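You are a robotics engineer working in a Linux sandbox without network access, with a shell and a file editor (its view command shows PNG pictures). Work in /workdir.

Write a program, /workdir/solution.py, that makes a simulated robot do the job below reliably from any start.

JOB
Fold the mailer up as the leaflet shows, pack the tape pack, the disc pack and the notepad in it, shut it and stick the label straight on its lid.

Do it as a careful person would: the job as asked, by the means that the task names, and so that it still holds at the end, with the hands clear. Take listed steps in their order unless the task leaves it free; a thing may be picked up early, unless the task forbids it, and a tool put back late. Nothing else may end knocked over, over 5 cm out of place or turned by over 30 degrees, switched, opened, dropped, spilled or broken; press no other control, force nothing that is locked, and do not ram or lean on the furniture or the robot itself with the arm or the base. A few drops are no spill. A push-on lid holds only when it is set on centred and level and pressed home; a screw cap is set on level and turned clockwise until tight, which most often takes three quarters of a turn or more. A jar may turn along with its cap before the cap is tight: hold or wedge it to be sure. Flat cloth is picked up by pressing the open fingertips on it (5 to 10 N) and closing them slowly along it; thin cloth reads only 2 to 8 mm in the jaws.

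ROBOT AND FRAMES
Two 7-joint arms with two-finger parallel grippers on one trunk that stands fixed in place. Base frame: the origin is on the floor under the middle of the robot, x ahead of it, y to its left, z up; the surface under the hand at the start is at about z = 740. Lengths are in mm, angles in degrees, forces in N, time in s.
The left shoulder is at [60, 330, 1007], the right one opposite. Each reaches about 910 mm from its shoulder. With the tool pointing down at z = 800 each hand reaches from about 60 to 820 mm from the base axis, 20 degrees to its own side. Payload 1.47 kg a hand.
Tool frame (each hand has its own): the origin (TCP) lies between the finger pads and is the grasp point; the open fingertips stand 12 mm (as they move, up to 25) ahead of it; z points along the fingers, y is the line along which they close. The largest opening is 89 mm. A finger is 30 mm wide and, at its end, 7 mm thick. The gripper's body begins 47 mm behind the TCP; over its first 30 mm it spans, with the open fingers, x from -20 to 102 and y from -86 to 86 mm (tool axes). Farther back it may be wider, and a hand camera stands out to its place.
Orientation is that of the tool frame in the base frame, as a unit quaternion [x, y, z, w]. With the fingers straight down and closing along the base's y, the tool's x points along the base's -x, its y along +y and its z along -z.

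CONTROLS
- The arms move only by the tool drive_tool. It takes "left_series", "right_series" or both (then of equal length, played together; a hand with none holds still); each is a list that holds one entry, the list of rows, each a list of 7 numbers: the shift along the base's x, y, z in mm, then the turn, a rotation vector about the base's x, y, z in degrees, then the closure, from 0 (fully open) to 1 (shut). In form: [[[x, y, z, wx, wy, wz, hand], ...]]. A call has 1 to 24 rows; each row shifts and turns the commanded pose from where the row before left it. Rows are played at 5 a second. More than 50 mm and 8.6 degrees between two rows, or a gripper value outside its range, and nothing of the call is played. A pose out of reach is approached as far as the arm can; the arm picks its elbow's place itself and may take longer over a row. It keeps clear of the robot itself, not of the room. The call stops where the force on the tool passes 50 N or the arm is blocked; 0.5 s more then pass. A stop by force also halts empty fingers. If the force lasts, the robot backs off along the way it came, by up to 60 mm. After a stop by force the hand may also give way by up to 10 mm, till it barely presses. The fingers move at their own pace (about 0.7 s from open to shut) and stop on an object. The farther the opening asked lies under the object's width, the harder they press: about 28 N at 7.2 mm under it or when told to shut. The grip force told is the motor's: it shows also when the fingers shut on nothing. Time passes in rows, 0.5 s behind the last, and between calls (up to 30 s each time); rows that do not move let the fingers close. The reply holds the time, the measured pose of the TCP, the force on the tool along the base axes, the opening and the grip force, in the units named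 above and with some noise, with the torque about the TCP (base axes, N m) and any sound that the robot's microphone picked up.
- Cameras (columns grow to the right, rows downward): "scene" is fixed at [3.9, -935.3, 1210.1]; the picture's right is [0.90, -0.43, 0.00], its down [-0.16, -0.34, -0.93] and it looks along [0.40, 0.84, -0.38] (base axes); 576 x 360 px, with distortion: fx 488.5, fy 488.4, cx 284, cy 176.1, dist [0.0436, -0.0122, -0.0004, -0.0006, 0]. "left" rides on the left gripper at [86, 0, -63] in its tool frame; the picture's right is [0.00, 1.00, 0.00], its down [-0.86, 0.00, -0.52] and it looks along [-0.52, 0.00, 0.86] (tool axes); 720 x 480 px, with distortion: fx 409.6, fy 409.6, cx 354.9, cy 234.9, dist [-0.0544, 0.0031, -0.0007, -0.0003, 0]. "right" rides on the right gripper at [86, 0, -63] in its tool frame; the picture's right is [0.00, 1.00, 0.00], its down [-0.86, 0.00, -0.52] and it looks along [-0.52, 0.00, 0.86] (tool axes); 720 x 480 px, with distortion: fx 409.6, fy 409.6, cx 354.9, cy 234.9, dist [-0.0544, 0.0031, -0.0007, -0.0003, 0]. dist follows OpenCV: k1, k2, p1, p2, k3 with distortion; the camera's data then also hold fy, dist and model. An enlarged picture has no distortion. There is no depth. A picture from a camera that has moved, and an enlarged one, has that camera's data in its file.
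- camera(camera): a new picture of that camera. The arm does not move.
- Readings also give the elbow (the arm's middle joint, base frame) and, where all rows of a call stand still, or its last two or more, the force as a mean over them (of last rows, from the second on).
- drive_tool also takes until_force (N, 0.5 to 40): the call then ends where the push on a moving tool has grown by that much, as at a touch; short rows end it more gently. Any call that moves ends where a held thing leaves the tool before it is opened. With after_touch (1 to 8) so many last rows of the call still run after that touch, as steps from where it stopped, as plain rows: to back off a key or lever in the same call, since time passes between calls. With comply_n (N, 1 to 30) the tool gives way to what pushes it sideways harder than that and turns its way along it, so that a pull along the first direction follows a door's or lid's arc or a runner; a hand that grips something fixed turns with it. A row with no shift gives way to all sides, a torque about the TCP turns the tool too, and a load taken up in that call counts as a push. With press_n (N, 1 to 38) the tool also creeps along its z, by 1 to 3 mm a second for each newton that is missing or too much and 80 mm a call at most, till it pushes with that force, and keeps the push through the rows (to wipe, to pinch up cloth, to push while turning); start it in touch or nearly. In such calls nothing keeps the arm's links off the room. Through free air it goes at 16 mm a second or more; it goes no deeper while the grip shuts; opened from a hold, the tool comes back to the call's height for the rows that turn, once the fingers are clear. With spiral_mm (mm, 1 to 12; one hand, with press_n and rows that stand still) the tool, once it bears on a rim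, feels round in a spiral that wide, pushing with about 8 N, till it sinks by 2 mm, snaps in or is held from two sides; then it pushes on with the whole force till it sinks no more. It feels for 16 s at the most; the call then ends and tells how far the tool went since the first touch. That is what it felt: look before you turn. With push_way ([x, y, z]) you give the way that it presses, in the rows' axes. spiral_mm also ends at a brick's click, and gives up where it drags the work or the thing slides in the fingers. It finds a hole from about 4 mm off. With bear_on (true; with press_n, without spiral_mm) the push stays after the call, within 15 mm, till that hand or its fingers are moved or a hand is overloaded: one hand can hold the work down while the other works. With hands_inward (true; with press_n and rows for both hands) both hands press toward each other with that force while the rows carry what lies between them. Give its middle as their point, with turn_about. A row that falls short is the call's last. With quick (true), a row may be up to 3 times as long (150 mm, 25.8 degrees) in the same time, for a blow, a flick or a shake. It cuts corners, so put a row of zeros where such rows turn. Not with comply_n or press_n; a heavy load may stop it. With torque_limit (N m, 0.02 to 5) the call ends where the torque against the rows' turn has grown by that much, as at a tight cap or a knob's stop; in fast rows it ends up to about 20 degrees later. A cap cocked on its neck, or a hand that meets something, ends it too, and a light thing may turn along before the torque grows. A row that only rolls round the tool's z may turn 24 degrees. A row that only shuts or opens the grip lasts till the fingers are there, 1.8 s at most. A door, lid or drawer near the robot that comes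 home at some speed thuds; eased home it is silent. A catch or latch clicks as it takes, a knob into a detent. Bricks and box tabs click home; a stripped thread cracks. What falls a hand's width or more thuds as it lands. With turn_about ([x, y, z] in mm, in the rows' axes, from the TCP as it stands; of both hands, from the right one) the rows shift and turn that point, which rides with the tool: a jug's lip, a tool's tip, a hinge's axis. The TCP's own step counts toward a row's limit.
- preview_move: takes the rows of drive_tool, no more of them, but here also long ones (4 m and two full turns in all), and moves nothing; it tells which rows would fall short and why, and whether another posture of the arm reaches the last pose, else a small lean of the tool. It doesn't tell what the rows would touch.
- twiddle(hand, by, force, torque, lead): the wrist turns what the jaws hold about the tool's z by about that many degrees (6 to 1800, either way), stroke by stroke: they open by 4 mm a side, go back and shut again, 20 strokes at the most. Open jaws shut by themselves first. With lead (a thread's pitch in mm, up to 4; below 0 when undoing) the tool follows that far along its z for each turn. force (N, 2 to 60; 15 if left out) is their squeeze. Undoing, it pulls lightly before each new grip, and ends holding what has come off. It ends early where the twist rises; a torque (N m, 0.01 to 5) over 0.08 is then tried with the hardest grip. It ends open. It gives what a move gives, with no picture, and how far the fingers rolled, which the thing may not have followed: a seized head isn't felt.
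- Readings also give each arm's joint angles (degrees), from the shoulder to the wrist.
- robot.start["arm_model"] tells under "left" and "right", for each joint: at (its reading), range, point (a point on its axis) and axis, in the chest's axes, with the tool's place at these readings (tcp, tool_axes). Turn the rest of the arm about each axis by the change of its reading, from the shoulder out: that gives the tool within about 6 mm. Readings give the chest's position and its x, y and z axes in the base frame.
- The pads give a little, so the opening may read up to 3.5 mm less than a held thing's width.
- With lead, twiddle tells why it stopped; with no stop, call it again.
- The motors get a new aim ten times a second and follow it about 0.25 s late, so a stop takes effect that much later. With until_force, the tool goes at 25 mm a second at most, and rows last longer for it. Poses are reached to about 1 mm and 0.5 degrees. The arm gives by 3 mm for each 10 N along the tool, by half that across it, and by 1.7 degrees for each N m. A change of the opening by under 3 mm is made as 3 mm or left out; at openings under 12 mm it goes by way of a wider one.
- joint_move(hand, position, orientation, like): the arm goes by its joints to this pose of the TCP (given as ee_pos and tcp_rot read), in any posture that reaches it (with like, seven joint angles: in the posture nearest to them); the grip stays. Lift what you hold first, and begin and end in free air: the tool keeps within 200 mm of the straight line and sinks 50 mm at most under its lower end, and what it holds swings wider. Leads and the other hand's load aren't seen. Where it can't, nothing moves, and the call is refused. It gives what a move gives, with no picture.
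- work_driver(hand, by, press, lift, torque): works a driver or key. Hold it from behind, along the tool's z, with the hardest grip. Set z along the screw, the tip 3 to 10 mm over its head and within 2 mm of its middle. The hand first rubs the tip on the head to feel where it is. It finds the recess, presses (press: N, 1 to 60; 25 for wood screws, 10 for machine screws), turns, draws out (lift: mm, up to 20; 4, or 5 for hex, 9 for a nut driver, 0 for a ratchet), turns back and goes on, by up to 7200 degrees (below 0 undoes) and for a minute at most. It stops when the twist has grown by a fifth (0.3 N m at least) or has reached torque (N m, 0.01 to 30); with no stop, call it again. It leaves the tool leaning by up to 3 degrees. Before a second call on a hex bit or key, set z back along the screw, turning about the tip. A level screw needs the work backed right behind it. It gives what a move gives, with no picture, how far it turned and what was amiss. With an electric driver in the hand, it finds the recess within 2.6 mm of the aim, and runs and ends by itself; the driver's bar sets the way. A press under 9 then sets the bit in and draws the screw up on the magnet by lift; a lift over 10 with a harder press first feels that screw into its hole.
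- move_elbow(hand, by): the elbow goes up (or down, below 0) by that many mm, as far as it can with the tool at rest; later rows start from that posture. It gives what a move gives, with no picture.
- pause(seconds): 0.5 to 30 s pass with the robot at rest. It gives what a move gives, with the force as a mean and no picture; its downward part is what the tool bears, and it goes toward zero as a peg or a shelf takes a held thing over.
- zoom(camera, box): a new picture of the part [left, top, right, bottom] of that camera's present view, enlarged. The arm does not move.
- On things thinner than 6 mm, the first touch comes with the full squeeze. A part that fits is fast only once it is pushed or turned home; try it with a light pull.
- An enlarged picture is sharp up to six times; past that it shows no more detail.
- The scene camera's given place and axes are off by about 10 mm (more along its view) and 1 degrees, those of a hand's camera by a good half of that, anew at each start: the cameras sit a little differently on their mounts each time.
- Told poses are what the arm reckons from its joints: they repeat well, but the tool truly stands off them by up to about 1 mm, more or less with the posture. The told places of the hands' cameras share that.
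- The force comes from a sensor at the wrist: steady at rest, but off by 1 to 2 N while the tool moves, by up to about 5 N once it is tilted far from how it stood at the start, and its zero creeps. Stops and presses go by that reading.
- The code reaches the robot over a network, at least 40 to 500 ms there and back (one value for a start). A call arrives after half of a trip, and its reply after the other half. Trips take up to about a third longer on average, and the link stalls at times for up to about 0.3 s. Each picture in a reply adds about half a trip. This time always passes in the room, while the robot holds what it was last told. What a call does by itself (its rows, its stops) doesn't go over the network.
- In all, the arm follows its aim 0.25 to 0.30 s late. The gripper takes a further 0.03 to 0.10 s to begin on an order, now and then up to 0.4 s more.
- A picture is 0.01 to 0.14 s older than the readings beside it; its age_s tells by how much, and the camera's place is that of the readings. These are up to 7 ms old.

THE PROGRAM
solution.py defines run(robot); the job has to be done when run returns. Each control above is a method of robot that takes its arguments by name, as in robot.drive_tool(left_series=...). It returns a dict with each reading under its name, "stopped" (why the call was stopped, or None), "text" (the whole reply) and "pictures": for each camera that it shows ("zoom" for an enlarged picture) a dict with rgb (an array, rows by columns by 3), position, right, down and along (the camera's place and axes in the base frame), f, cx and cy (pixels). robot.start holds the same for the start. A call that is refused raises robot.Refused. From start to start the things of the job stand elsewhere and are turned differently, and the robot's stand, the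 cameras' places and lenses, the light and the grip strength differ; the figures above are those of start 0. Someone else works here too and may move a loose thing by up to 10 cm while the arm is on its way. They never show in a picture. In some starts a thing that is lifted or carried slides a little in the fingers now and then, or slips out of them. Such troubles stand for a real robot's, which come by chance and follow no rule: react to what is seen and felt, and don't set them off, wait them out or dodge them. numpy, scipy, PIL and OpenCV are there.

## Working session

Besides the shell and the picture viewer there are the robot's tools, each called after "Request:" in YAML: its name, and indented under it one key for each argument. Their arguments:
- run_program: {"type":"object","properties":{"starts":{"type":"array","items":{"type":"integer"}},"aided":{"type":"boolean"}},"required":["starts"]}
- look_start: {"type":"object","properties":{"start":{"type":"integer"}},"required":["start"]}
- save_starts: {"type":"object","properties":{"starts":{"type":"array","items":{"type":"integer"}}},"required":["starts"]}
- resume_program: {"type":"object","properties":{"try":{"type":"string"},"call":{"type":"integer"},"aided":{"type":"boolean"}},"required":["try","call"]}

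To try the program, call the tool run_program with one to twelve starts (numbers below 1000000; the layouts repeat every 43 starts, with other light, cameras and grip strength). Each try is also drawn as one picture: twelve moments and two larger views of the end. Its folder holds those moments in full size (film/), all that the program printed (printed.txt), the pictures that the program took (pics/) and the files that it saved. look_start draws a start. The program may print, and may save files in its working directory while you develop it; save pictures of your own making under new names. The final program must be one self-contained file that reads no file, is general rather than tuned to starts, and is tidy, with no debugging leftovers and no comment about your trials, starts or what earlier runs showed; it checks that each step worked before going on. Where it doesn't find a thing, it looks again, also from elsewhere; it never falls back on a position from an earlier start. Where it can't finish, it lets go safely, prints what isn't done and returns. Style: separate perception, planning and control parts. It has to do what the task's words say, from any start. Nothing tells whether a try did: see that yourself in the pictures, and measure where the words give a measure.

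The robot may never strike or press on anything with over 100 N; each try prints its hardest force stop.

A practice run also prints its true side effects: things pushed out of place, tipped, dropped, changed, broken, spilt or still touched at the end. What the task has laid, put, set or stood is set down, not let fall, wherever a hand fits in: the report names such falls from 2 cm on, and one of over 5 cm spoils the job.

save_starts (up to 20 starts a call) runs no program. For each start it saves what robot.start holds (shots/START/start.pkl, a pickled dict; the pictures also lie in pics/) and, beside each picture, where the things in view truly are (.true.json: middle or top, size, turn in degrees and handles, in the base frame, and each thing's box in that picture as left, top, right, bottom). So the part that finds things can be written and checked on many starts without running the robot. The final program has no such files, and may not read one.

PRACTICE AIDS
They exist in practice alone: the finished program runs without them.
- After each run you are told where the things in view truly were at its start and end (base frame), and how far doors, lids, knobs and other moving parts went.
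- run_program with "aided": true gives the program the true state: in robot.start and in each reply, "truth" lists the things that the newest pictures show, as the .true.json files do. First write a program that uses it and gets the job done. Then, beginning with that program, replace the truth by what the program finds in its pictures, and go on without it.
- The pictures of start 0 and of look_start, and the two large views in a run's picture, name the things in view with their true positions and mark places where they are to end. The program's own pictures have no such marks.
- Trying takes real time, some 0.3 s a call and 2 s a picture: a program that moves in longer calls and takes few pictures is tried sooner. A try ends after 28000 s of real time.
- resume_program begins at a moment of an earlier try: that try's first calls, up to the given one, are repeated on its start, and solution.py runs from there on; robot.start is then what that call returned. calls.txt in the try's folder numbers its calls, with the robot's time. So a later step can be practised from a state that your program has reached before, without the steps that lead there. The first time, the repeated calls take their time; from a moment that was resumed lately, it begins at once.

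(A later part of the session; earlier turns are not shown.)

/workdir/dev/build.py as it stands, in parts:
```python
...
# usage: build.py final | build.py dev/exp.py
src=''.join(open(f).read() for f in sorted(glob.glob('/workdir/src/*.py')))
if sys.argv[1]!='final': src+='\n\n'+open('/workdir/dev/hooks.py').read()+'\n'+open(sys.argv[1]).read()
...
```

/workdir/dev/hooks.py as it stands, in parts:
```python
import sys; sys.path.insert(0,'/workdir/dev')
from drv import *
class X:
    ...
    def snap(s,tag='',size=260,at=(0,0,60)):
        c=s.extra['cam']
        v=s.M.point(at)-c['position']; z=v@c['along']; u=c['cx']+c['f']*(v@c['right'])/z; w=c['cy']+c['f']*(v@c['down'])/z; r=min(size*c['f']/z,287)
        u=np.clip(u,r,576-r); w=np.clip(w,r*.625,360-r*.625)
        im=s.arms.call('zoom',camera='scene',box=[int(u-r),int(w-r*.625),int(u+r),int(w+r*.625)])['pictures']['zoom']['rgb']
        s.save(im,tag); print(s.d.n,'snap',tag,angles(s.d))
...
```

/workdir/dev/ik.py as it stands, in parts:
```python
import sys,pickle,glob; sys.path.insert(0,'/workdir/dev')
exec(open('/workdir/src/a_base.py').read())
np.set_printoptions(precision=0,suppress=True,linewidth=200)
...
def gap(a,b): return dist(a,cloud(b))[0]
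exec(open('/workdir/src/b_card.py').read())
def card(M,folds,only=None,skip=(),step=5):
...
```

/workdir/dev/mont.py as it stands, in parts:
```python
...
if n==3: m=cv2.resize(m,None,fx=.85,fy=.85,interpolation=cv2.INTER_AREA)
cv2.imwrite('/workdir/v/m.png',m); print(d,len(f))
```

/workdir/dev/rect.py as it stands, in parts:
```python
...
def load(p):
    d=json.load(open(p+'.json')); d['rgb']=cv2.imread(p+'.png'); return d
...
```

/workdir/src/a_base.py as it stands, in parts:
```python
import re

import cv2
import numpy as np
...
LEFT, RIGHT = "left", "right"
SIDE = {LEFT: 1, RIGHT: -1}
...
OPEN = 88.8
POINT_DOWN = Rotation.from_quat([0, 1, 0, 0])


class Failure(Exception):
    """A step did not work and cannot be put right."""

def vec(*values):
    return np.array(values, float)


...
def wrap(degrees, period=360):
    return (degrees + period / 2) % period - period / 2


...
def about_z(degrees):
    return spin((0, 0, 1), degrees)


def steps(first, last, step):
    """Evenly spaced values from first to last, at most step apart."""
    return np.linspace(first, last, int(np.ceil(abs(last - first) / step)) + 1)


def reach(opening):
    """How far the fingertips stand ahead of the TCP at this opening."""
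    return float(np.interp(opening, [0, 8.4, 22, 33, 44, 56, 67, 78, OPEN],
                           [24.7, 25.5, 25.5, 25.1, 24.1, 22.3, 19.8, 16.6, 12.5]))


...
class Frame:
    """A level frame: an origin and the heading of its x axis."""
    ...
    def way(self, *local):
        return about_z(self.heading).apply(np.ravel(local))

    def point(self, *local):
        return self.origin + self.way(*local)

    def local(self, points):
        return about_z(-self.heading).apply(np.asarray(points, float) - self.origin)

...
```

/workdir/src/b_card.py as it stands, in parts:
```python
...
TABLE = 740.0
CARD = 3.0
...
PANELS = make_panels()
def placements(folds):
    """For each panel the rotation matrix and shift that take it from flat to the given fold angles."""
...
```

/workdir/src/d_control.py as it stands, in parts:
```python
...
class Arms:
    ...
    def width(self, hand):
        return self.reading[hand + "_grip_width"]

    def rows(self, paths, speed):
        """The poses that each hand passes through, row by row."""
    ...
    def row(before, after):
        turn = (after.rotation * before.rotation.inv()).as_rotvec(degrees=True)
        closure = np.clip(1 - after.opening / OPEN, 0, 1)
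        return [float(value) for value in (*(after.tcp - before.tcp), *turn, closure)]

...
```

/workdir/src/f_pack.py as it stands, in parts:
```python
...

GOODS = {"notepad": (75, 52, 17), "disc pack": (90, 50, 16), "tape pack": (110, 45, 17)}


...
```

```bash
cd /workdir && cat > src/c_sight.py <<'E'


# ---------------------------------------------------------------- perception

class View:
    """A hand camera's picture without distortion.

    mount corrects the told place of the camera: a shift in mm and a turn in degrees, in the camera's axes.
    """

    def __init__(self, picture, hand, mount, opening):
        self.hand, self.mount = hand, mount
        self.lens = np.array([[picture["f"], 0, picture["cx"]], [0, picture["fy"], picture["cy"]], [0, 0, 1]])
        self.told = np.array(picture["position"]), np.array([picture[axis] for axis in ("right", "down", "along")])
        self.rgb = cv2.undistort(picture["rgb"], self.lens, np.array(picture["dist"])).astype(np.float32)
        self.clear = np.ones(self.rgb.shape[:2], np.uint8)
        for side in SIDE.values():
            finger = [(x, side * y, z) for x in (-19, 19)
                      for y, z in ((opening / 2 - 2, reach(opening) + 3), (opening / 2 + 12, reach(opening) + 3),
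                                   (opening / 2 - 2, -25), (opening / 2 + 24, -25))]
            seen = (np.array(finger) - CAMERA_PLACE) @ CAMERA_AXES.T @ self.lens.T
            cv2.fillConvexPoly(self.clear, cv2.convexHull((seen[:, :2] / seen[:, 2:]).astype(np.int32)), 0)

    def camera(self, mount=None):
        """The camera's position and its axes as rows."""
        mount = self.mount if mount is None else mount
        position, axes = self.told
        return position + mount[:3] @ axes, cv2.Rodrigues(np.radians(mount[3:]))[0] @ axes

    def pixels(self, points, mount=None):
        position, axes = self.camera(mount)
        seen = (points - position) @ axes.T @ self.lens.T
        return seen[..., :2] / np.maximum(seen[..., 2:], 5)

    def points(self, pixels, height):
        """Where the lines of sight through pixels meet a level plane."""
        position, axes = self.camera()
        rays = np.c_[pixels, np.ones(len(pixels))] @ np.linalg.inv(self.lens).T @ axes
        return position + rays * ((height - position[2]) / np.minimum(rays[:, 2:], -0.05))

    def sample(self, image, pixels):
        pixels = pixels.astype(np.float32)
        return cv2.remap(image, pixels[..., 0], pixels[..., 1], cv2.INTER_LINEAR)

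    def plan(self, frame, half, pitch):
        """The level plane round a frame's origin as a picture with x along the columns, and which of it is seen."""
        x, y = np.meshgrid(*[np.arange(-half, half + pitch / 2, pitch)] * 2)
        pixels = self.pixels(frame.origin + x[..., None] * frame.way(1, 0, 0) + y[..., None] * frame.way(0, 1, 0))
        return self.sample(self.rgb, pixels), self.sample(self.clear, pixels) > 0


def tints(rgb):
    """Red against green, green against blue, and brightness. The first two change little with the light."""
    red, green, blue = np.moveaxis(rgb + 4, -1, 0)
    return np.log(red / green), np.log(green / blue), rgb.max(-1)


def colour(rgb, name):
    """Which pixels have the named colour."""
    red, yellow, bright = tints(rgb)
    neutral = (abs(red - 0.03) < 0.15) & (abs(yellow - 0.05) < 0.15)
    usual = np.percentile(bright[bright > 0], 75) if bright.any() else 255
    return {"red": (red > 0.6) & (bright > 30),
            "pink": (red > 0.17) & (red < 0.55) & (yellow < 0.17) & (bright > 0.5 * usual),
            "green": (red < -0.17) & (yellow > 0.05),
            "white": neutral & (bright > 0.85 * usual),
            "grey": neutral & (red < 0.09) & (bright > 0.55 * usual),
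            "black": neutral & (bright < 0.55 * usual)}[name]


def largest_patch(mask):
    count, labels, stats, _ = cv2.connectedComponentsWithStats(mask.astype(np.uint8))
    return labels == 1 + np.argmax(stats[1:, cv2.CC_STAT_AREA]) if count > 1 else mask


def rim(outline, pitch=6):
    """Points along an outline, each with its neighbour 1 mm on."""
    corners = np.array(outline, float)
    points = []
    for start, end in zip(corners, np.roll(corners, -1, 0)):
        length = np.linalg.norm(end - start)
        for along in np.arange(min(pitch, length) / 2, length - 1, pitch):
            points.append([start + (end - start) * (along + ahead) / length for ahead in (0, 1)])
    return np.array(points)


def both_faces(flat):
    """Flat points on the card's underside and on its upper side, along a new first axis."""
    flat = np.asarray(flat, float)
    return np.stack([np.concatenate([flat, np.full(flat.shape[:-1] + (1,), z)], -1) for z in (0, CARD)])


CORNERS = {name: both_faces(panel[3]) for name, panel in PANELS.items()}
RIMS = {name: both_faces(rim(panel[3])) for name, panel in PANELS.items()}


class Mailer:
    """The mailer's frame and fold angles, and how much of its outline the pictures bore out."""

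    def __init__(self, frame, folds, agreement=0.0):
        self.frame, self.folds, self.agreement = frame, dict(folds), agreement

    def changed(self, change, free):
        """The mailer shifted by x and y, turned, and with the free folds bent further."""
        frame = Frame(self.frame.origin + (*change[:2], 0), self.frame.heading + change[2])
        return Mailer(frame, {**self.folds, **{name: self.folds.get(name, 0) + by for name, by in zip(free, change[3:])}})

    def placed(self, parts):
        """Points of each panel, given flat, in the base frame."""
        turn, placed = about_z(self.frame.heading).as_matrix(), placements(self.folds)
        return [points @ (turn @ placed[name][0]).T + turn @ placed[name][1] + self.frame.origin
                for name, points in parts.items()]

    def silhouette(self, view, mount=None, scale=1.0):
        drawn = np.zeros((int(view.rgb.shape[0] * scale), int(view.rgb.shape[1] * scale)), np.uint8)
        for faces in self.placed(CORNERS):
            for face in view.pixels(faces, mount):
                cv2.fillPoly(drawn, [np.clip(((face + 0.5) * scale - 0.5) * 8, -1e5, 1e5).astype(np.int32)], 1, shift=3)
        return drawn


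def match_silhouette(views, guess, free=(), headings=(0,)):
    """The mailer near a guess whose silhouette best covers the red in the pictures."""
    scale = 0.25
    shrunk = [[cv2.resize(mask.astype(np.float32), None, fx=scale, fy=scale, interpolation=cv2.INTER_AREA)
               for mask in (colour(view.rgb, "red") & (view.clear > 0), view.clear & (view.rgb.max(-1) > 55))]
              for view in views]

    def cover(change):
        mailer = guess.changed(change, free)
        return sum(((2 * red - known) * mailer.silhouette(view, scale=scale)).sum()
                   for view, (red, known) in zip(views, shrunk))

    def climb(change, strides):
        best = cover(change)
        for stride in strides:
            for _ in range(8):
                before = best
                for step in np.diag([1, 1, 0.4] + [0.8] * len(free)) * stride:
                    for trial in (change + step, change - step):
                        if (score := cover(trial)) > best:
                            best, change = score, trial
                if best == before:
                    break
        return best, change

    starts = [climb(vec(0, 0, heading, *[0] * len(free)), (32, 16)) for heading in headings]
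    return guess.changed(climb(max(starts, key=lambda start: start[0])[1], (8, 4, 2))[1], free)


def outline_edges(view, mailer, mount, span):
    """Look across the mailer's outline for the edge of the red, up to span pixels either way.

    Returns the rim points that could be judged (face and index), their outward normals in the picture,
    and how far along these the edge lies from the picture's origin (NaN where there is none).
    """
    pixels = view.pixels(np.concatenate(mailer.placed(RIMS), 1), mount)
    along = pixels[1, :, 1] - pixels[1, :, 0]
    length = np.linalg.norm(along, axis=1, keepdims=True)
    index = np.tile(np.flatnonzero(length > 0.35), 2)
    normal = (along[:, ::-1] * (1, -1) / np.maximum(length, 1e-6))[index]
    normal[len(index) // 2:] *= -1
    face = np.argmax((pixels[:, index, 0] * normal).sum(-1), 0)
    place = pixels[face, index, 0]

    def across(image, offsets):
        return view.sample(image, place[:, None] + normal[:, None] * np.array(offsets)[:, None])

    drawn = mailer.silhouette(view, mount).astype(np.float32)
    keep = (across(drawn, (2.5, 4, 6)).max(1) < 0.3) & (across(drawn, (-2.5, -4)).min(1) > 0.7)
    keep &= (across(view.clear, (-6, 0, 6)).min(1) > 0) & (across(view.rgb, (-4, 4)).max(-1).min(1) > 55)
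    if not keep.any():
        return face[keep], index[keep], normal[keep], np.zeros(0)
    face, index, normal, place = face[keep], index[keep], normal[keep], place[keep]
    offsets = np.arange(-span - 3, span + 4)
    profile = np.clip(tints(across(view.rgb, offsets))[0], 0.3, 0.85)
    drop = profile[:, :-6] - profile[:, 6:]
    nearest = np.argmax(drop * (1 - 0.4 * abs(offsets[3:-3]) / span), 1)
    window = np.take_along_axis(profile, nearest[:, None] + np.arange(7), 1)
    falls = np.maximum(window[:, :-1] - window[:, 1:], 0)
    offset = nearest - span + falls @ np.arange(-2.5, 3) / np.maximum(falls.sum(1), 1e-6)
    return face, index, normal, np.where(drop.max(1) > 0.3, (place * normal).sum(1) + offset, np.nan)


def fit_outline(views, guess, free=(), calibrate=()):
    """Refine a guess of the mailer on the edges in the pictures, and with it the mounts of the named cameras.

    Returns the mailer and the mounts.
    """
    count = 3 + len(free)
    spread = vec(30, 30, 10, *[15] * len(free), *[5, 5, 5, 0.6, 0.6, 0.6] * len(calibrate))
    values = np.zeros(len(spread))

    def unpack(values):
        mounts = {view.hand: view.mount for view in views}
        mounts.update({hand: values[count + 6 * k:count + 6 * k + 6] for k, hand in enumerate(calibrate)})
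        return guess.changed(values[:count], free), mounts

    def misses(values):
        mailer, mounts = unpack(values)
        points = np.concatenate(mailer.placed(RIMS), 1)[:, :, 0]
        return np.concatenate([(view.pixels(points[face, index], mounts[view.hand]) * normal).sum(1) - edge
                               for view, (face, index, normal, edge) in zip(views, edges)])

    for span in (18, 12, 8, 5, 4, 4):
        mailer, mounts = unpack(values)
        edges = [outline_edges(view, mailer, mounts[view.hand], span) for view in views]
        miss = misses(values)
        found = np.isfinite(miss)
        if found.sum() < 25:
            return guess.changed(np.zeros(count), free), mounts
        slopes = np.stack([(misses(values + step) - miss)[found] / step.sum() for step in np.diag(spread / 100)], 1)
        change = np.zeros(len(values))
        for _ in range(6):
            weight = 0.2 / (1 + ((miss[found] + slopes @ change) / (span / 5)) ** 2)
            change = -np.linalg.solve((slopes.T * weight) @ slopes + np.diag(spread ** -2),
                                      (slopes.T * weight) @ miss[found] + values / spread ** 2)
        values = values + change
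    mailer, mounts = unpack(values)
    mailer.agreement = float(np.mean(np.nan_to_num(abs(misses(values)), nan=99) < 2.5))
    return mailer, mounts


def find_blank(views):
    """The flat mailer, wherever it lies in the pictures, or None."""
    patches = [largest_patch(colour(view.rgb, "red")) for view in views]
    view, patch = max(zip(views, patches), key=lambda pair: pair[1].sum())
    if patch.sum() < 5000:
        return None
    middle = view.points(np.argwhere(patch)[::20, ::-1], TABLE).mean(0)
    guess = match_silhouette(views, Mailer(Frame(middle, 0), {}), headings=range(-180, 180, 30))
    blank = fit_outline(views, guess)[0]
    return blank if blank.agreement > 0.3 else None
E
python3 - <<'E'
s=open('/workdir/src/a_base.py').read()
s=s.replace('''POINT_DOWN = Rotation.from_quat([0, 1, 0, 0])
''','''POINT_DOWN = Rotation.from_quat([0, 1, 0, 0])
CAMERA_PLACE = np.array([86.0, 0.0, -63.0])
CAMERA_AXES = np.array([[0.0, 1.0, 0.0], [-0.855, 0.0, -0.518], [-0.518, 0.0, 0.855]])
CAMERA_TILT = 31.2
''')
open('/workdir/src/a_base.py','w').write(s)
E
cat > dev/see.py <<'E'
import sys,pickle,glob,time; sys.path.insert(0,'/workdir/dev')
for _f in sorted(glob.glob('/workdir/src/*.py')): exec(open(_f).read())
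np.set_printoptions(precision=1,suppress=True,linewidth=200)
def looks(run,pat=''):
    return [pickle.load(open(f,'rb')) for f in sorted(glob.glob(f'/workdir/runs/{run}/look_*{pat}*.pkl'))]
def mk(d,mounts=None):
    h=d['hand']; return View(d['pic'],h,(mounts or d.get('mounts') or {}).get(h,np.zeros(6)),d['reading'][h+'_grip_width'])
def draw(v,m=None,rects=(),text=''):
    im=np.ascontiguousarray(v.rgb[...,::-1].astype(np.uint8)); im[v.clear==0]//=2
    if m is not None:
        for faces in m.placed(CORNERS): cv2.polylines(im,[np.clip(v.pixels(faces[1])*8,-1e5,1e5).astype(np.int32)],True,(255,255,0),1,cv2.LINE_AA,3)
    for F,sz in rects:
        P=np.array([F.point(a*sz[0]/2,b*sz[1]/2,0) for a,b in((1,1),(1,-1),(-1,-1),(-1,1))]); cv2.polylines(im,[(v.pixels(P)*8).astype(np.int32)],True,(255,0,255),1,cv2.LINE_AA,3)
    cv2.putText(im,text,(6,24),0,.8,(0,255,255),2)
    return im
def sheet(ims,n=3,k=.75):
    ims=list(ims)
    while len(ims)%n: ims.append(ims[0]*0)
    cv2.imwrite('/workdir/v/m.png',cv2.resize(np.vstack([np.hstack(ims[i:i+n]) for i in range(0,len(ims),n)]),None,fx=k,fy=k,interpolation=cv2.INTER_AREA))
E
cat > dev/t2.py <<'E'
exec(open('/workdir/dev/see.py').read())
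for s in (1,16,28,4,23):
    D=looks(f'051_start{s}'); t=D[-1]['T']['mailer']; t0=time.time()
    b=find_blank([mk(d) for d in D if d['tag']=='survey']); t1=time.time()
    print(s,'true',t['centre'],t['yaw']+90,'found',b.frame.origin,'%.2f %.2f'%(b.frame.heading,b.agreement),'%.1fs'%(t1-t0))
    V=[mk(d) for d in D if d['tag'] in('survey','cal')]
    m,mounts=fit_outline(V,b,calibrate=(LEFT,RIGHT)); print('   cal',m.frame.origin,'%.2f %.2f'%(m.frame.heading,m.agreement),mounts,'%.1fs'%(time.time()-t1))
    print('   ',*['%s %.1f %.2f|'%((f:=fit_outline([mk(d,mounts)],m)[0]).frame.origin[:2]-m.frame.origin[:2],f.frame.heading-m.frame.heading,f.agreement) for d in D if d['tag'] in('survey','cal')])
    if s==16: sheet([draw(mk(d,mounts),m) for d in D if d['tag']=='cal'][1:5],2,1)
E
python3 dev/t2.py
```

```text
1 true [487.0, -132.0, 741.0] -12.0 found [ 482.1 -130.4  740. ] -12.53 0.53 0.9s
   cal [ 487.1 -132.3  740. ] -12.54 0.94 {'left': array([ 3.7, -4.4,  8.4,  0.4,  0.2, -0.4]), 'right': array([ 6.5, -0.1, -6.8, -0.6,  0.3, -0.2])} 0.3s
    [-0.1 -0.1] 0.0 1.00| [-0.2 -0. ] -0.0 1.00| [-0.6 -0.7] -0.0 0.99| [-0.2  0.5] 0.0 1.00| [-0.5 -0.1] -0.0 0.99| [ 1.6 -0.8] 0.0 1.00| [1.1 1.4] 0.1 1.00| [1.1 2.9] -0.0 1.00|
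16 true [349.0, -86.0, 741.0] 24.0 found [348.5 -83.7 740. ] 22.67 0.66 1.0s
   cal [349.8 -85.9 740. ] 23.35 0.98 {'left': array([ 1.4, -1.9,  3. ,  0.4, -0.2,  0.2]), 'right': array([ 2. ,  1.1, -0.5, -0.2,  0.6,  0.1])} 0.3s
    [0.1 1. ] 0.0 1.00| [ 0.2 -0.5] 0.0 1.00| [-0.2 -0.1] 0.0 1.00| [-0.   0.1] -0.0 1.00| [-0.2 -0.6] 0.0 1.00| [ 0.1 -1.1] -0.1 1.00| [0.7 0.5] 0.0 1.00| [-1.2  1.8] 0.1 1.00|
28 true [394.0, -74.0, 741.0] -29.0 found [386.4 -79.8 740. ] -28.20 0.60 0.9s
   cal [395.7 -74.1 740. ] -28.66 1.00 {'left': array([ 0.2,  4.6,  8.1,  0.3, -0.1, -0. ]), 'right': array([-2.5, -7.3, -0.5, -0.1,  0.2, -0.4])} 0.3s
    [0.4 0.7] 0.0 1.00| [-0.2 -0.3] 0.1 1.00| [0.4 0.3] 0.1 1.00| [ 0.  -0.7] 0.0 1.00| [0.  0.2] -0.1 1.00| [-0.2 -0.1] -0.0 1.00| [-0.1  0. ] 0.0 1.00| [-0.5  0.2] -0.1 1.00|
4 true [543.0, -29.0, 741.0] -21.0 found [537.8 -28.8 740. ] -21.10 0.87 0.8s
   cal [543.6 -28.9 740. ] -21.31 1.00 {'left': array([-1.2,  0.1,  6.1, -0.4, -0.1,  0.4]), 'right': array([ 0.6,  5.2,  4.2, -0.4, -0.3, -0.4])} 0.3s
    [-0.3  0.2] -0.1 1.00| [-0.  -0.6] 0.0 1.00| [ 0.1 -0.2] 0.0 1.00| [-0.1  0.2] 0.0 1.00| [0.  0.1] -0.0 1.00| [-0.3  0.5] -0.1 1.00| [-0.3  0.5] -0.1 1.00| [-0.8  0.1] -0.2 1.00|
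23 true [470.0, -27.0, 741.0] 29.0 found [481.  -29.1 740. ] 29.33 1.00 1.0s
   cal [471.8 -26.7 740. ] 29.37 1.00 {'left': array([-6.1,  0.9,  2.6,  0.1,  0.1,  0.1]), 'right': array([-3.3, -1.1, -4.2,  0.4,  0.7,  0.1])} 0.2s
    [0. 0.] 0.0 0.00| [ 0.8 -1. ] -0.2 1.00| [-0.   0.1] 0.0 1.00| [0.  0.2] -0.0 1.00| [-0.2 -0.2] 0.1 1.00| [0. 0.] 0.0 0.00| [0. 0.] 0.0 0.00| [-0.1  0.1] -0.0 1.00|
```

```bash
cd /workdir && cat > dev/t2.py <<'E'
exec(open('/workdir/dev/see.py').read())
names=np.concatenate([[n]*r.shape[1] for n,r in RIMS.items()]); flat=np.concatenate([r[1,:,0,:2] for r in RIMS.values()])
tang=np.concatenate([r[1,:,1,:2]-r[1,:,0,:2] for r in RIMS.values()])
R={}
for s in (1,16,28,4,23):
    D=[d for d in looks(f'051_start{s}') if d['tag'] in('survey','cal')]
    V=[mk(d) for d in D]; b=find_blank(V[:2]); m,mounts=fit_outline(V,b,calibrate=(LEFT,RIGHT))
    t=D[-1]['T']; print(s,[m.frame.local(t[n]['pivot'])[:2] for n in('mailer front wall','mailer back wall','mailer right outer wall')], m.frame.local(t['mailer']['centre']))
    for d in D:
        v=mk(d,mounts); f=fit_outline([v],m)[0]; face,idx,nrm,edge=outline_edges(v,f,v.mount,4)
        if len(idx)<50: continue
        P=np.concatenate(f.placed(RIMS),1)[:,:,0][face,idx]; px=v.pixels(P); r=edge-(px*nrm).sum(1); ok=np.isfinite(r)
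        for k in np.flatnonzero(ok):
            q=v.points((px[k]+nrm[k]*r[k])[None],P[k,2])[0]; dq=f.frame.local(q)[:2]-f.frame.local(P[k])[:2]; n=tang[idx[k]][::-1]*(1,-1)
            o=v.points((px[k]+nrm[k])[None],P[k,2])[0]; n=n*np.sign(n@(f.frame.local(o)-f.frame.local(P[k]))[:2])
            R.setdefault((names[idx[k]].replace('left ','').replace('right ',''),round(n[0],1),round(abs(n[1]),1)),[]).append((dq@n,*abs(flat[idx[k]]),face[k]))
for k,v in sorted(R.items()):
    v=np.array(v)
    if len(v)>25: print(k[0],'n=(%.1f %.1f)'%k[1:],len(v),'at',v[:,1:3].mean(0),'top %.2f bottom %.2f'%(np.median(v[v[:,3]==1,0]),np.median(v[v[:,3]==0,0]) if (v[:,3]==0).any() else 0))
E
python3 dev/t2.py
```

```text
1 [array([-61.5,  -0. ]), array([61.3,  0.6]), array([   0.3, -103.1])] [-0.1  0.3  1. ]
16 [array([-63. ,  -0.1]), array([60.2,  0.1]), array([  -0.8, -103.2])] [-0.8  0.2  1. ]
28 [array([-62.8,  -1.2]), array([60.2, -1.1]), array([  -1.8, -104.5])] [-1.6 -0.7  1. ]
4 [array([-62. ,   0.4]), array([61.5,  0.3]), array([  -0.1, -103.2])] [-0.5 -0.3  1. ]
23 [array([-63.9,   0.1]), array([59.2,  0.8]), array([  -2.2, -102.3])] [-1.7  0.6  1. ]
back ear n=(-0.0 1.0) 495 at [ 92.5 156. ] top 0.33 bottom 0.14
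back ear n=(0.9 0.5) 301 at [123.1 142.9] top -0.14 bottom -0.50
back ear n=(1.0 0.1) 243 at [130.5 118.7] top -0.51 bottom -0.88
flap n=(-0.0 1.0) 360 at [276.2  86.5] top 0.15 bottom -0.02
flap n=(0.4 0.9) 89 at [305.8  83.8] top 0.47 bottom 0.46
flap n=(0.9 0.4) 90 at [316.   73.9] top 0.53 bottom 0.00
flap n=(1.0 0.0) 537 at [319.   32.7] top -0.04 bottom 0.00
front n=(-1.0 0.0) 547 at [134.5  55.6] top -0.35 bottom -0.41
front n=(-0.9 0.4) 39 at [125.2   4. ] top -0.74 bottom -1.52
front n=(-0.4 0.9) 36 at [130.8   9.5] top -0.84 bottom -0.66
front ear n=(-1.0 0.1) 170 at [130.7 115.9] top 0.32 bottom 0.15
front ear n=(-0.9 0.5) 176 at [123.1 142.9] top 0.58 bottom 0.26
front ear n=(-0.0 1.0) 352 at [ 91.6 156. ] top 0.43 bottom 0.22
inner n=(-1.0 0.0) 475 at [ 57.1 214.8] top -0.02 bottom -0.29
inner n=(-0.0 1.0) 691 at [ 27.1 253. ] top 0.20 bottom 0.11
inner n=(1.0 0.0) 561 at [ 57.  218.3] top -0.64 bottom -0.64
lid n=(-0.0 1.0) 70 at [250.2  92. ] top -0.16 bottom -0.21
lid n=(1.0 0.0) 27 at [254.  89.] top -1.02 bottom 0.00
outer n=(-1.0 0.0) 148 at [ 62.5 166.2] top 0.23 bottom -0.06
outer n=(-0.0 1.0) 72 at [ 60.3 176.2] top -0.20 bottom 0.14
outer n=(1.0 0.0) 190 at [ 62.5 166.7] top -0.48 bottom -0.53
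top n=(-1.0 0.0) 44 at [ 58.5 179.2] top -0.13 bottom -0.22
top n=(1.0 0.0) 60 at [ 58.5 180.1] top -0.69 bottom -0.69
wing n=(-0.9 0.3) 40 at [139.9 108.4] top -1.12 bottom -0.83
wing n=(-0.9 0.5) 122 at [143.4 115.3] top -0.99 bottom -0.90
wing n=(-0.8 0.6) 124 at [149.7 124.7] top -0.86 bottom -1.24
wing n=(-0.7 0.7) 123 at [158.4 134. ] top -0.83 bottom -1.10
wing n=(-0.6 0.8) 218 at [174.6 146.7] top -0.31 bottom -0.56
wing n=(-0.0 1.0) 306 at [204.5 155. ] top -0.06 bottom -0.09
wing n=(0.9 0.3) 608 at [234.5 123.6] top 0.24 bottom 0.43
```

```bash
cd /workdir && cat >> src/c_sight.py <<'E'


def outline_score(view, frame, size, shade, leeway, pitch):
    """Slide a rectangle round a frame's origin. Returns its best score, from edges and colour, and its frame there."""
    half_x, half_y = (int(round(length / 2 / pitch)) for length in size)
    slide = int(round(leeway / pitch))
    half = max(half_x, half_y) + slide + 3
    rgb, seen = view.plan(frame, half * pitch, pitch)
    logs = np.log(rgb + 10)
    seen = cv2.erode(seen.astype(np.uint8), np.ones((5, 5))).astype(np.float32)

    def window(image, x=0, y=0):
        return image[half + y - slide:half + y + slide + 1, half + x - slide:half + x + slide + 1]

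    score = np.minimum(window(cv2.blur(colour(rgb, shade) * seen, (2 * half_x + 1, 2 * half_y + 1))) / 0.4, 1)
    for across, side, places in (((1, 0), (1, 2 * half_y + 1), ((half_x, 0), (-half_x, 0))),
                                 ((0, 1), (2 * half_x + 1, 1), ((0, half_y), (0, -half_y)))):
        edges = np.tanh(abs(cv2.Sobel(logs, cv2.CV_32F, *across)).sum(-1) / (3 * pitch))
        strength = cv2.blur(edges * seen, side) / np.maximum(cv2.blur(seen, side), 0.7)
        for place in places:
            score = score * np.maximum(window(strength, *place), 0) ** 0.25
    y, x = np.unravel_index(score.argmax(), score.shape)
    return float(score.max()), Frame(frame.point((x - slide) * pitch, (y - slide) * pitch, 0), frame.heading)


def find_rectangle(view, near, radius, size, shade):
    """The frame of a level rectangle of this size and colour, as high as near and within radius of it.

    Returns a score from 0 to 1 and the frame, whose x is along the first of the two lengths.
    """
    pitch = max(size) / 70
    rgb, seen = view.plan(Frame(near, 0), radius, 4)
    filled = cv2.blur((colour(rgb, shade) & seen).astype(np.float32), (int(min(size) / 4),) * 2)
    best = 0.0, Frame(near, 0)
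    for _ in range(4):
        y, x = np.unravel_index(filled.argmax(), filled.shape)
        if filled[y, x] < 0.2:
            break
        cv2.circle(filled, (int(x), int(y)), int(max(size) / 8), 0, -1)
        middle = near + vec(4 * x - radius, 4 * y - radius, 0)
        trials = [outline_score(view, Frame(middle, heading), size, shade, 0.4 * max(size), pitch)
                  for heading in range(-90, 90, 4)]
        best = max(best, *trials, key=lambda trial: trial[0])
    frame = best[1]
    trials = [outline_score(view, Frame(frame.origin, frame.heading + turn), size, shade, 2 * pitch, pitch / 2)
              for turn in np.arange(-3, 3.1, 0.5)]
    return max(trials, key=lambda trial: trial[0])
E
cat > dev/t2.py <<'E'
exec(open('/workdir/dev/see.py').read())
K={'tape pack':((110,45),'pink',765),'disc pack':((90,50),'green',764),'notepad':((75,52),'white',765),'goods board':((294,154),'grey',748),'label':((100,92),'white',815)}
for s in (1,16,28,4,23):
    D=looks(f'051_start{s}'); T=D[-1]['T']
    V=[mk(d) for d in D if d['tag'] in('survey','cal')]; b=find_blank(V[:2]); m,mounts=fit_outline(V,b,calibrate=(LEFT,RIGHT))
    for d in D[:3]+[D[6]]:
        v=mk(d,mounts); o=[]; t0=time.time()
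        for n,(size,sh,z) in K.items():
            sc,F=find_rectangle(v,vec(450,0,z),640,size,sh); t=T[n]
            e=F.origin[:2]-t['centre'][:2]
            o.append('%s %.2f '%(n[:4],sc)+('%s %.1f'%(e,wrap(F.heading-t['yaw']-90*(n=='goods board'),180)) if abs(e).max()<20 else 'x'))
        print(s,d['tag'][:4],d['hand'][0],' | '.join(o),'%.1fs'%(time.time()-t0))
E
python3 dev/t2.py
```

```text
1 surv l tape 0.37 [-0.2 -1.2] -1.0 | disc 0.53 [ 0.1 -1.1] 1.0 | note 0.93 [ 0.2 -0.2] -1.0 | good 0.30 [-1.7  1.4] -0.5 | labe 0.37 x 2.3s
1 surv r tape 0.38 x | disc 0.55 x | note 0.50 [  1.3 -11.6] -1.0 | good 0.17 x | labe 0.32 x 2.4s
1 good l tape 0.25 [-1.1  0.5] -0.5 | disc 0.36 [-0.9  1.9] -0.5 | note 0.34 x | good 0.30 [-2.1  1.9] 0.0 | labe 0.46 x 2.3s
1 labe r tape 0.00 x | disc 0.00 x | note 0.70 x | good 0.18 x | labe 0.98 [-1.1 -0.7] -0.5 1.5s
16 surv l tape 0.75 [1.7 1.2] 0.5 | disc 0.82 [2.7 0.1] 0.0 | note 0.90 [ 0.9 -0.7] 0.0 | good 0.32 [2.7 1.6] 0.0 | labe 0.43 x 2.5s
16 surv r tape 0.23 x | disc 0.48 x | note 0.42 x | good 0.07 x | labe 0.29 x 2.3s
16 good l tape 0.87 [1.4 1.6] 0.5 | disc 0.48 [0.3 0.5] -0.5 | note 0.94 [ 0.3 -0.2] 0.0 | good 0.42 x | labe 0.33 x 2.0s
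16 labe r tape 0.15 x | disc 0.00 x | note 0.63 x | good 0.16 x | labe 0.90 [ 0.3 -1.2] 0.5 1.6s
28 surv l tape 0.85 [0.5 0.1] 0.5 | disc 0.92 [ 0.7 -1.3] 0.5 | note 0.95 [-0.3  0.5] 0.5 | good 0.41 x | labe 0.35 x 2.2s
28 surv r tape 0.11 x | disc 0.15 x | note 0.33 x | good 0.05 x | labe 0.16 x 1.9s
28 good l tape 0.88 [ 1.2 -0.1] 0.5 | disc 0.61 [0.1 0. ] 0.5 | note 0.96 [-0.1  0.7] 0.0 | good 0.48 x | labe 0.31 x 2.3s
28 labe r tape 0.00 x | disc 0.00 x | note 0.60 x | good 0.19 x | labe 0.96 [0.2 0.4] 0.5 1.6s
4 surv l tape 0.88 [-0.  -0.4] 0.0 | disc 0.95 [-0.5 -0.5] 0.0 | note 0.35 x | good 0.34 [-1.2 -4. ] 0.5 | labe 0.33 x 2.3s
4 surv r tape 0.17 x | disc 0.00 x | note 0.27 x | good 0.14 x | labe 0.39 x 2.0s
4 good l tape 0.89 [-0.  -0.4] 0.5 | disc 0.95 [-0.6 -0.6] 0.0 | note 0.35 x | good 0.34 [-1.2 -4. ] 0.5 | labe 0.33 x 2.2s
4 labe r tape 0.00 x | disc 0.00 x | note 0.64 x | good 0.11 x | labe 0.99 [-0.1 -0.4] 0.5 1.4s
23 surv l tape 0.12 x | disc 0.12 x | note 0.37 x | good 0.07 x | labe 0.43 x 1.7s
23 surv r tape 0.00 x | disc 0.00 x | note 0.59 x | good 0.17 x | labe 0.87 [1.7 1.1] -0.5 1.4s
23 good l tape 0.11 x | disc 0.11 x | note 0.37 x | good 0.07 x | labe 0.42 x 1.8s
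23 labe r tape 0.00 x | disc 0.00 x | note 0.71 x | good 0.16 x | labe 0.98 [ 0.2 -0.4] 0.0 1.4s
```

```bash
cd /workdir && cat > dev/t2.py <<'E'
exec(open('/workdir/dev/see.py').read())
K={'tape pack':((110,45),'pink',765),'disc pack':((90,50),'green',764),'notepad':((75,52),'white',765),'label':((100,92),'white',815)}
rows=[]
for s in (1,16,28):
    D=looks(f'051_start{s}'); T=D[-1]['T']; row=[]
    V=[mk(d) for d in D if d['tag'] in('survey','cal')]; b=find_blank(V[:2]); m,mounts=fit_outline(V,b,calibrate=(LEFT,RIGHT))
    for n,(size,sh,z) in K.items():
        v=mk(D[6] if n=='label' else D[0 if s==1 else 2],mounts); t=T[n]
        im=np.ascontiguousarray(v.plan(Frame((*t['centre'][:2],z),t['yaw']),60,1/3)[0][::-1,:,::-1].astype(np.uint8))
        for k in range(0,361,30): cv2.line(im,(k,0),(k,8+8*(k==180)),(0,0,0)); cv2.line(im,(0,k),(8+8*(k==180),k),(0,0,0))
        row.append(im)
    rows.append(np.hstack(row))
cv2.imwrite('v/m.png',np.vstack(rows[:2]))
E
python3 dev/t2.py
```

```text
(no output)
```

View /workdir/v/m.png

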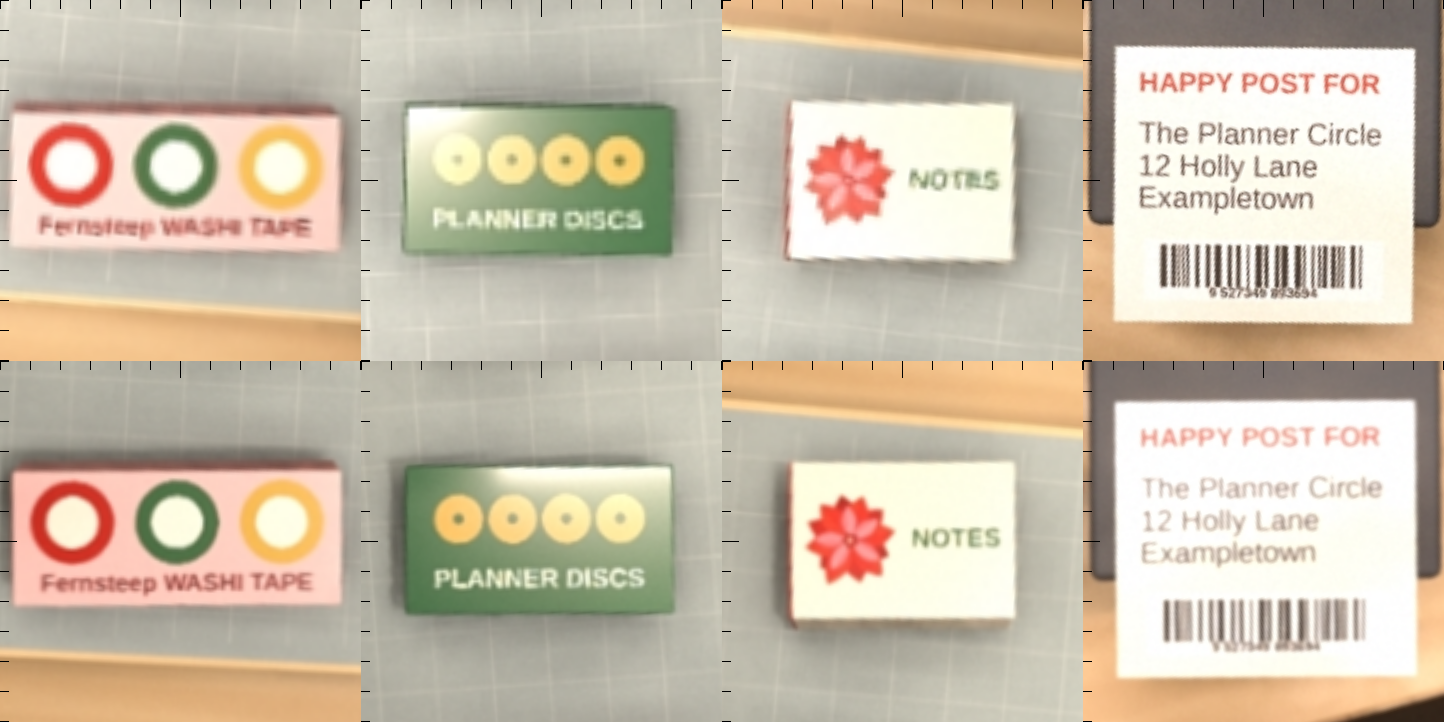

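```bash
cd /workdir && python3 - <<'E'
s=open('src/c_sight.py').read()
s=s[:s.index('def outline_score')]
s=s.replace('''        x, y = np.meshgrid(*[np.arange(-half, half + pitch / 2, pitch)] * 2)
        pixels = self.pixels(frame.origin + x[..., None] * frame.way(1, 0, 0) + y[..., None] * frame.way(0, 1, 0))
        return self.sample(self.rgb, pixels), self.sample(self.clear, pixels) > 0
''','''        position, axes = self.camera()
        plane = np.c_[frame.way(pitch, 0, 0), frame.way(0, pitch, 0), frame.point(-half * pitch, -half * pitch, 0) - position]
        blur = round(0.4 * pitch * self.lens[0, 0] / np.linalg.norm(frame.origin - position), 1)
        if blur not in self.blurred:
            self.blurred[blur] = cv2.GaussianBlur(self.rgb, (0, 0), blur) if blur > 0.3 else self.rgb
        rgb, seen = (cv2.warpPerspective(image, self.lens @ axes @ plane, (2 * half + 1,) * 2,
                                         flags=cv2.INTER_LINEAR | cv2.WARP_INVERSE_MAP)
                     for image in (self.blurred[blur], self.clear))
        steps_x, steps_y = np.meshgrid(*[np.arange(2 * half + 1)] * 2, sparse=True)
        depth = axes[2] @ plane
        return rgb, (seen > 0) & (depth[0] * steps_x + depth[1] * steps_y + depth[2] > 0)
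''').replace('''        """The level plane round a frame's origin as a picture with x along the columns, and which of it is seen."""
''','''        """The level plane round a frame's origin as a picture, and which of it is seen.

        It reaches half pixels of pitch mm to each side, with x along the columns and y along the rows.
        """
''').replace('''        self.clear = np.ones''','''        self.blurred = {}
        self.clear = np.ones''')
a=s.index('def colour('); b=s.index('def largest_patch')
s=s[:a]+'''def is_card(rgb):
    red, _, bright = tints(rgb)
    return (red > 0.6) & (bright > 30)


def is_wood(rgb):
    red, yellow, bright = tints(rgb)
    return (red < 0.6) & (bright > 90) & ((red + yellow > 0.36) | ((bright > 250) & (yellow > 0.13)))


'''+s[b:]
s=s.replace('colour(view.rgb, "red")','is_card(view.rgb)')
s+='''def sketch(thing, pitch):
    """A thing's top as its print would look in a plan."""
    fine = 4 / pitch
    half = (np.array(thing.size[:2]) / 2 / pitch - 0.5).astype(int)
    x, y = np.meshgrid(*[(np.arange(8 * count + 4) - 4 * count - 1.5) / fine for count in half])
    drawn = np.full(x.shape + (3,), thing.ground, np.float32)
    for shade, *shape in thing.marks:
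        if len(shape) == 3:
            drawn[np.hypot(x - shape[0], y - shape[1]) < shape[2]] = shade
        else:
            drawn[(x > shape[0]) & (x < shape[1]) & (y > shape[2]) & (y < shape[3])] = shade
    return cv2.GaussianBlur(cv2.resize(drawn, tuple(map(int, 2 * half + 1)), interpolation=cv2.INTER_AREA), (0, 0), 0.6)


def match_print(view, frame, drawn, leeway, pitch):
    """Slide a sketch round a frame's origin. Returns its best likeness, from 0 to 1, and its frame there."""
    slide, rows, columns = int(leeway / pitch), drawn.shape[0] // 2, drawn.shape[1] // 2
    half = slide + max(rows, columns)
    rgb, seen = view.plan(frame, half, pitch)
    part = np.s_[half - slide - rows:half + slide + rows + 1, half - slide - columns:half + slide + columns + 1]
    likeness = cv2.matchTemplate(rgb[part], drawn, cv2.TM_CCOEFF_NORMED)
    inner = np.s_[half - slide:half + slide + 1, half - slide:half + slide + 1]
    box = drawn.shape[1::-1]
    spread = cv2.blur(rgb[..., 1] ** 2, box) - cv2.blur(rgb[..., 1], box) ** 2
    likeness *= ((cv2.blur(seen.astype(np.float32), box) > 0.85) & (spread > 150))[inner]
    y, x = np.unravel_index(likeness.argmax(), likeness.shape)
    return float(likeness.max()), Frame(frame.point((x - slide) * pitch, (y - slide) * pitch, 0), frame.heading)


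def match_edges(view, frame, size, leeway, pitch):
    """Slide a rectangle round a frame's origin. Returns how well edges bear it out, from 0 to 1, and its frame."""
    half_x, half_y = (int(round(length / 2 / pitch)) for length in size[:2])
    slide = int(leeway / pitch)
    half = max(half_x, half_y) + slide + 3
    rgb, seen = view.plan(frame, half, pitch)
    logs = cv2.GaussianBlur(np.log(rgb + 10), (0, 0), 1)
    seen = cv2.erode(seen.astype(np.uint8), np.ones((5, 5))).astype(np.float32)
    score = 1
    for across, side, places in (((1, 0), (1, 2 * half_y + 1), ((half_x, 0), (-half_x, 0))),
                                 ((0, 1), (2 * half_x + 1, 1), ((0, half_y), (0, -half_y)))):
        edges = np.tanh(abs(cv2.Sobel(logs, cv2.CV_32F, *across)).sum(-1) / (4 * pitch))
        strength = np.maximum(cv2.blur(edges * seen, side), 0) / np.maximum(cv2.blur(seen, side), 0.7)
        for x, y in places:
            score = score * strength[half + y - slide:half + y + slide + 1, half + x - slide:half + x + slide + 1] ** 0.25
    y, x = np.unravel_index(score.argmax(), score.shape)
    return float(score.max()), Frame(frame.point((x - slide) * pitch, (y - slide) * pitch, 0), frame.heading)


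def find_thing(view, thing, near, radius):
    """Look for a thing whose top lies as high as the point near and within radius of it.

    Returns how sure the find is, from 0 to 1, and the frame of its top, with x the way that its print reads.
    """
    def best(matches):
        return max(matches, key=lambda match: match[0])

    def turns(frame, widest, step):
        return [Frame(frame.origin, frame.heading + turn) for turn in steps(-widest, widest, step)]

    rough, fine = sketch(thing, 3), sketch(thing, 1.5)
    matches = [match_print(view, frame, rough, radius, 3) for frame in turns(Frame(near, 0), 175, 10)]
    finds, tried = [], []
    for _, frame in sorted(matches, key=lambda match: -match[0]):
        if len(tried) < 4 and all(np.linalg.norm(frame.origin - other) > 30 for other in tried):
            tried.append(frame.origin)
            frame = best(match_print(view, turned, fine, 8, 1.5) for turned in turns(frame, 16, 2))[1]
            frame = best(match_edges(view, turned, thing.size, 4, 1) for turned in turns(frame, 6, 1.5))[1]
            edges, frame = best(match_edges(view, turned, thing.size, 1.5, 0.5) for turned in turns(frame, 1.5, 0.5))
            finds.append((match_print(view, frame, fine, 3, 1.5)[0] * min(edges / 0.25, 1), frame))
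    return best(finds)
'''
open('src/c_sight.py','w').write(s)
s=open('src/a_base.py').read()
s=s.replace('import re\n','import re\nfrom collections import namedtuple\n'); open('src/a_base.py','w').write(s)
open('src/b_card.py','a').write('''

# ---------------------------------------------------------------- the goods and the label
# Each is known by its size and by a sketch of its print: discs (x, y, radius) and bars (x from, to, y from, to).

Thing = namedtuple("Thing", "name size ground marks")
PAPER = (255, 250, 230)
NOTEPAD = Thing("notepad", (75, 52, 17), PAPER, [((245, 85, 75), -17.5, 0, 13), ((175, 195, 150), 3, 33, -3, 4)])
DISC_PACK = Thing("disc pack", (90, 50, 16), (70, 120, 70),
                  [((250, 200, 110), x, 7, 8) for x in (-27, -9, 9, 27)] + [((160, 190, 150), -35, 35, -16, -10)])
TAPE_PACK = Thing("tape pack", (110, 45, 17), (255, 195, 185),
                  [((215, 45, 35), -35, 5, 14), ((75, 115, 75), 0, 5, 14), ((250, 190, 90), 35, 5, 14),
                   ((215, 140, 135), -45, 45, -19, -13)] + [(PAPER, x, 5, 9) for x in (-35, 0, 35)])
LABEL = Thing("label", (100, 92, 0), (250, 250, 250),
              [((250, 185, 175), -41, 38, 30, 37), ((140, 135, 130), -34, 34, -35, -20)]
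              + [((200, 195, 190), -41, end, y, y + 7) for y, end in ((13, 40), (2, 22), (-9, 17))])
GOODS = (NOTEPAD, DISC_PACK, TAPE_PACK)
MAT, FEEDER = 8.0, 75.0
''')
s=open('src/f_pack.py').read()
s=s.replace('GOODS = {"notepad": (75, 52, 17), "disc pack": (90, 50, 16), "tape pack": (110, 45, 17)}\n',''); open('src/f_pack.py','w').write(s)
E
cat > dev/t2.py <<'E'
exec(open('/workdir/dev/see.py').read())
for s in (1,16,28,4,23):
    D=looks(f'051_start{s}'); T=D[-1]['T']
    V=[mk(d) for d in D if d['tag'] in('survey','cal')]; b=find_blank(V[:2]); m,mounts=fit_outline(V,b,calibrate=(LEFT,RIGHT))
    for d in D[:3]+[D[6]]:
        v=mk(d,mounts); o=[]; t0=time.time()
        for th in GOODS+(LABEL,):
            t=T[th.name]; sc,F=find_thing(v,th,vec(450,SIDE[d['hand']]*300,815 if th is LABEL else 748+th.size[2]),330)
            e=F.origin[:2]-t['centre'][:2]
            o.append('%s %.2f '%(th.name[:4],sc)+('%s %.1f'%(e,wrap(F.heading-t['yaw'])) if abs(e).max()<20 else 'x'))
        print(s,d['tag'][:4],d['hand'][0],' | '.join(o),'%.1fs'%(time.time()-t0))
E
python3 dev/t2.py
```

```text
1 surv l note 0.92 [0.  0.1] -0.5 | disc 0.55 [-0.  -0.3] 0.5 | tape 0.94 [ 0.4 -1.5] -0.5 | labe 0.39 x 1.9s
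1 surv r note 0.17 x | disc 0.19 x | tape 0.17 x | labe 0.16 x 1.9s
1 good l note 0.90 [-0.7  2.6] -0.5 | disc 0.46 x | tape 0.93 [-0.8  0.9] -0.5 | labe 0.29 x 1.8s
1 labe r note 0.27 x | disc 0.35 x | tape 0.21 x | labe 0.80 [-1.4 -0.9] -0.5 1.8s
16 surv l note 0.91 [ 1.1 -0.8] 0.0 | disc 0.94 [2.8 0.1] 0.0 | tape 0.97 [1.4 0.8] 0.5 | labe 0.39 x 1.8s
16 surv r note 0.22 x | disc 0.23 x | tape 0.14 x | labe 0.23 x 1.8s
16 good l note 0.93 [ 0.6 -0.3] 0.0 | disc 0.53 [0.3 1.7] 0.5 | tape 0.96 [1.3 1.3] 0.5 | labe 0.21 x 1.8s
16 labe r note 0.45 x | disc 0.26 x | tape 0.15 x | labe 0.80 [ 0.8 -0.9] 0.5 1.7s
28 surv l note 0.91 [-0.3  0.3] 0.5 | disc 0.93 [ 0.9 -1.2] 0.5 | tape 0.93 [ 0.6 -0.5] 0.5 | labe 0.19 x 1.8s
28 surv r note 0.11 x | disc 0.26 x | tape 0.14 x | labe 0.20 x 1.9s
28 good l note 0.90 [0.2 0.8] 0.0 | disc 0.55 [0.5 0.9] 0.5 | tape 0.95 [1.5 0. ] 0.5 | labe 0.23 x 1.9s
28 labe r note 0.24 x | disc 0.36 x | tape 0.21 x | labe 0.77 [0.6 0.1] 0.5 2.1s
4 surv l note 0.90 [0.6 0.2] 0.0 | disc 0.89 [-0.5 -0.7] 0.0 | tape 0.80 [-0.4 -0.6] 0.0 | labe 0.20 x 2.0s
4 surv r note 0.44 x | disc 0.34 x | tape 0.15 x | labe 0.90 [-0.1 -0.4] 0.0 2.0s
4 good l note 0.90 [0.6 0.2] 0.0 | disc 0.91 [-0.5 -0.2] 0.0 | tape 0.85 [-0.4 -0.1] 0.0 | labe 0.17 x 1.9s
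4 labe r note 0.23 x | disc 0.37 x | tape 0.22 x | labe 0.78 [-0.1 -0.4] 0.5 1.8s
23 surv l note 0.32 x | disc 0.28 x | tape 0.18 x | labe 0.25 x 1.8s
23 surv r note 0.20 x | disc 0.35 x | tape 0.20 x | labe 0.68 [2.  1.1] -0.5 1.8s
23 good l note 0.32 x | disc 0.28 x | tape 0.18 x | labe 0.25 x 1.8s
23 labe r note 0.27 x | disc 0.45 x | tape 0.24 x | labe 0.72 [ 0.7 -0.2] 0.0 1.8s
```

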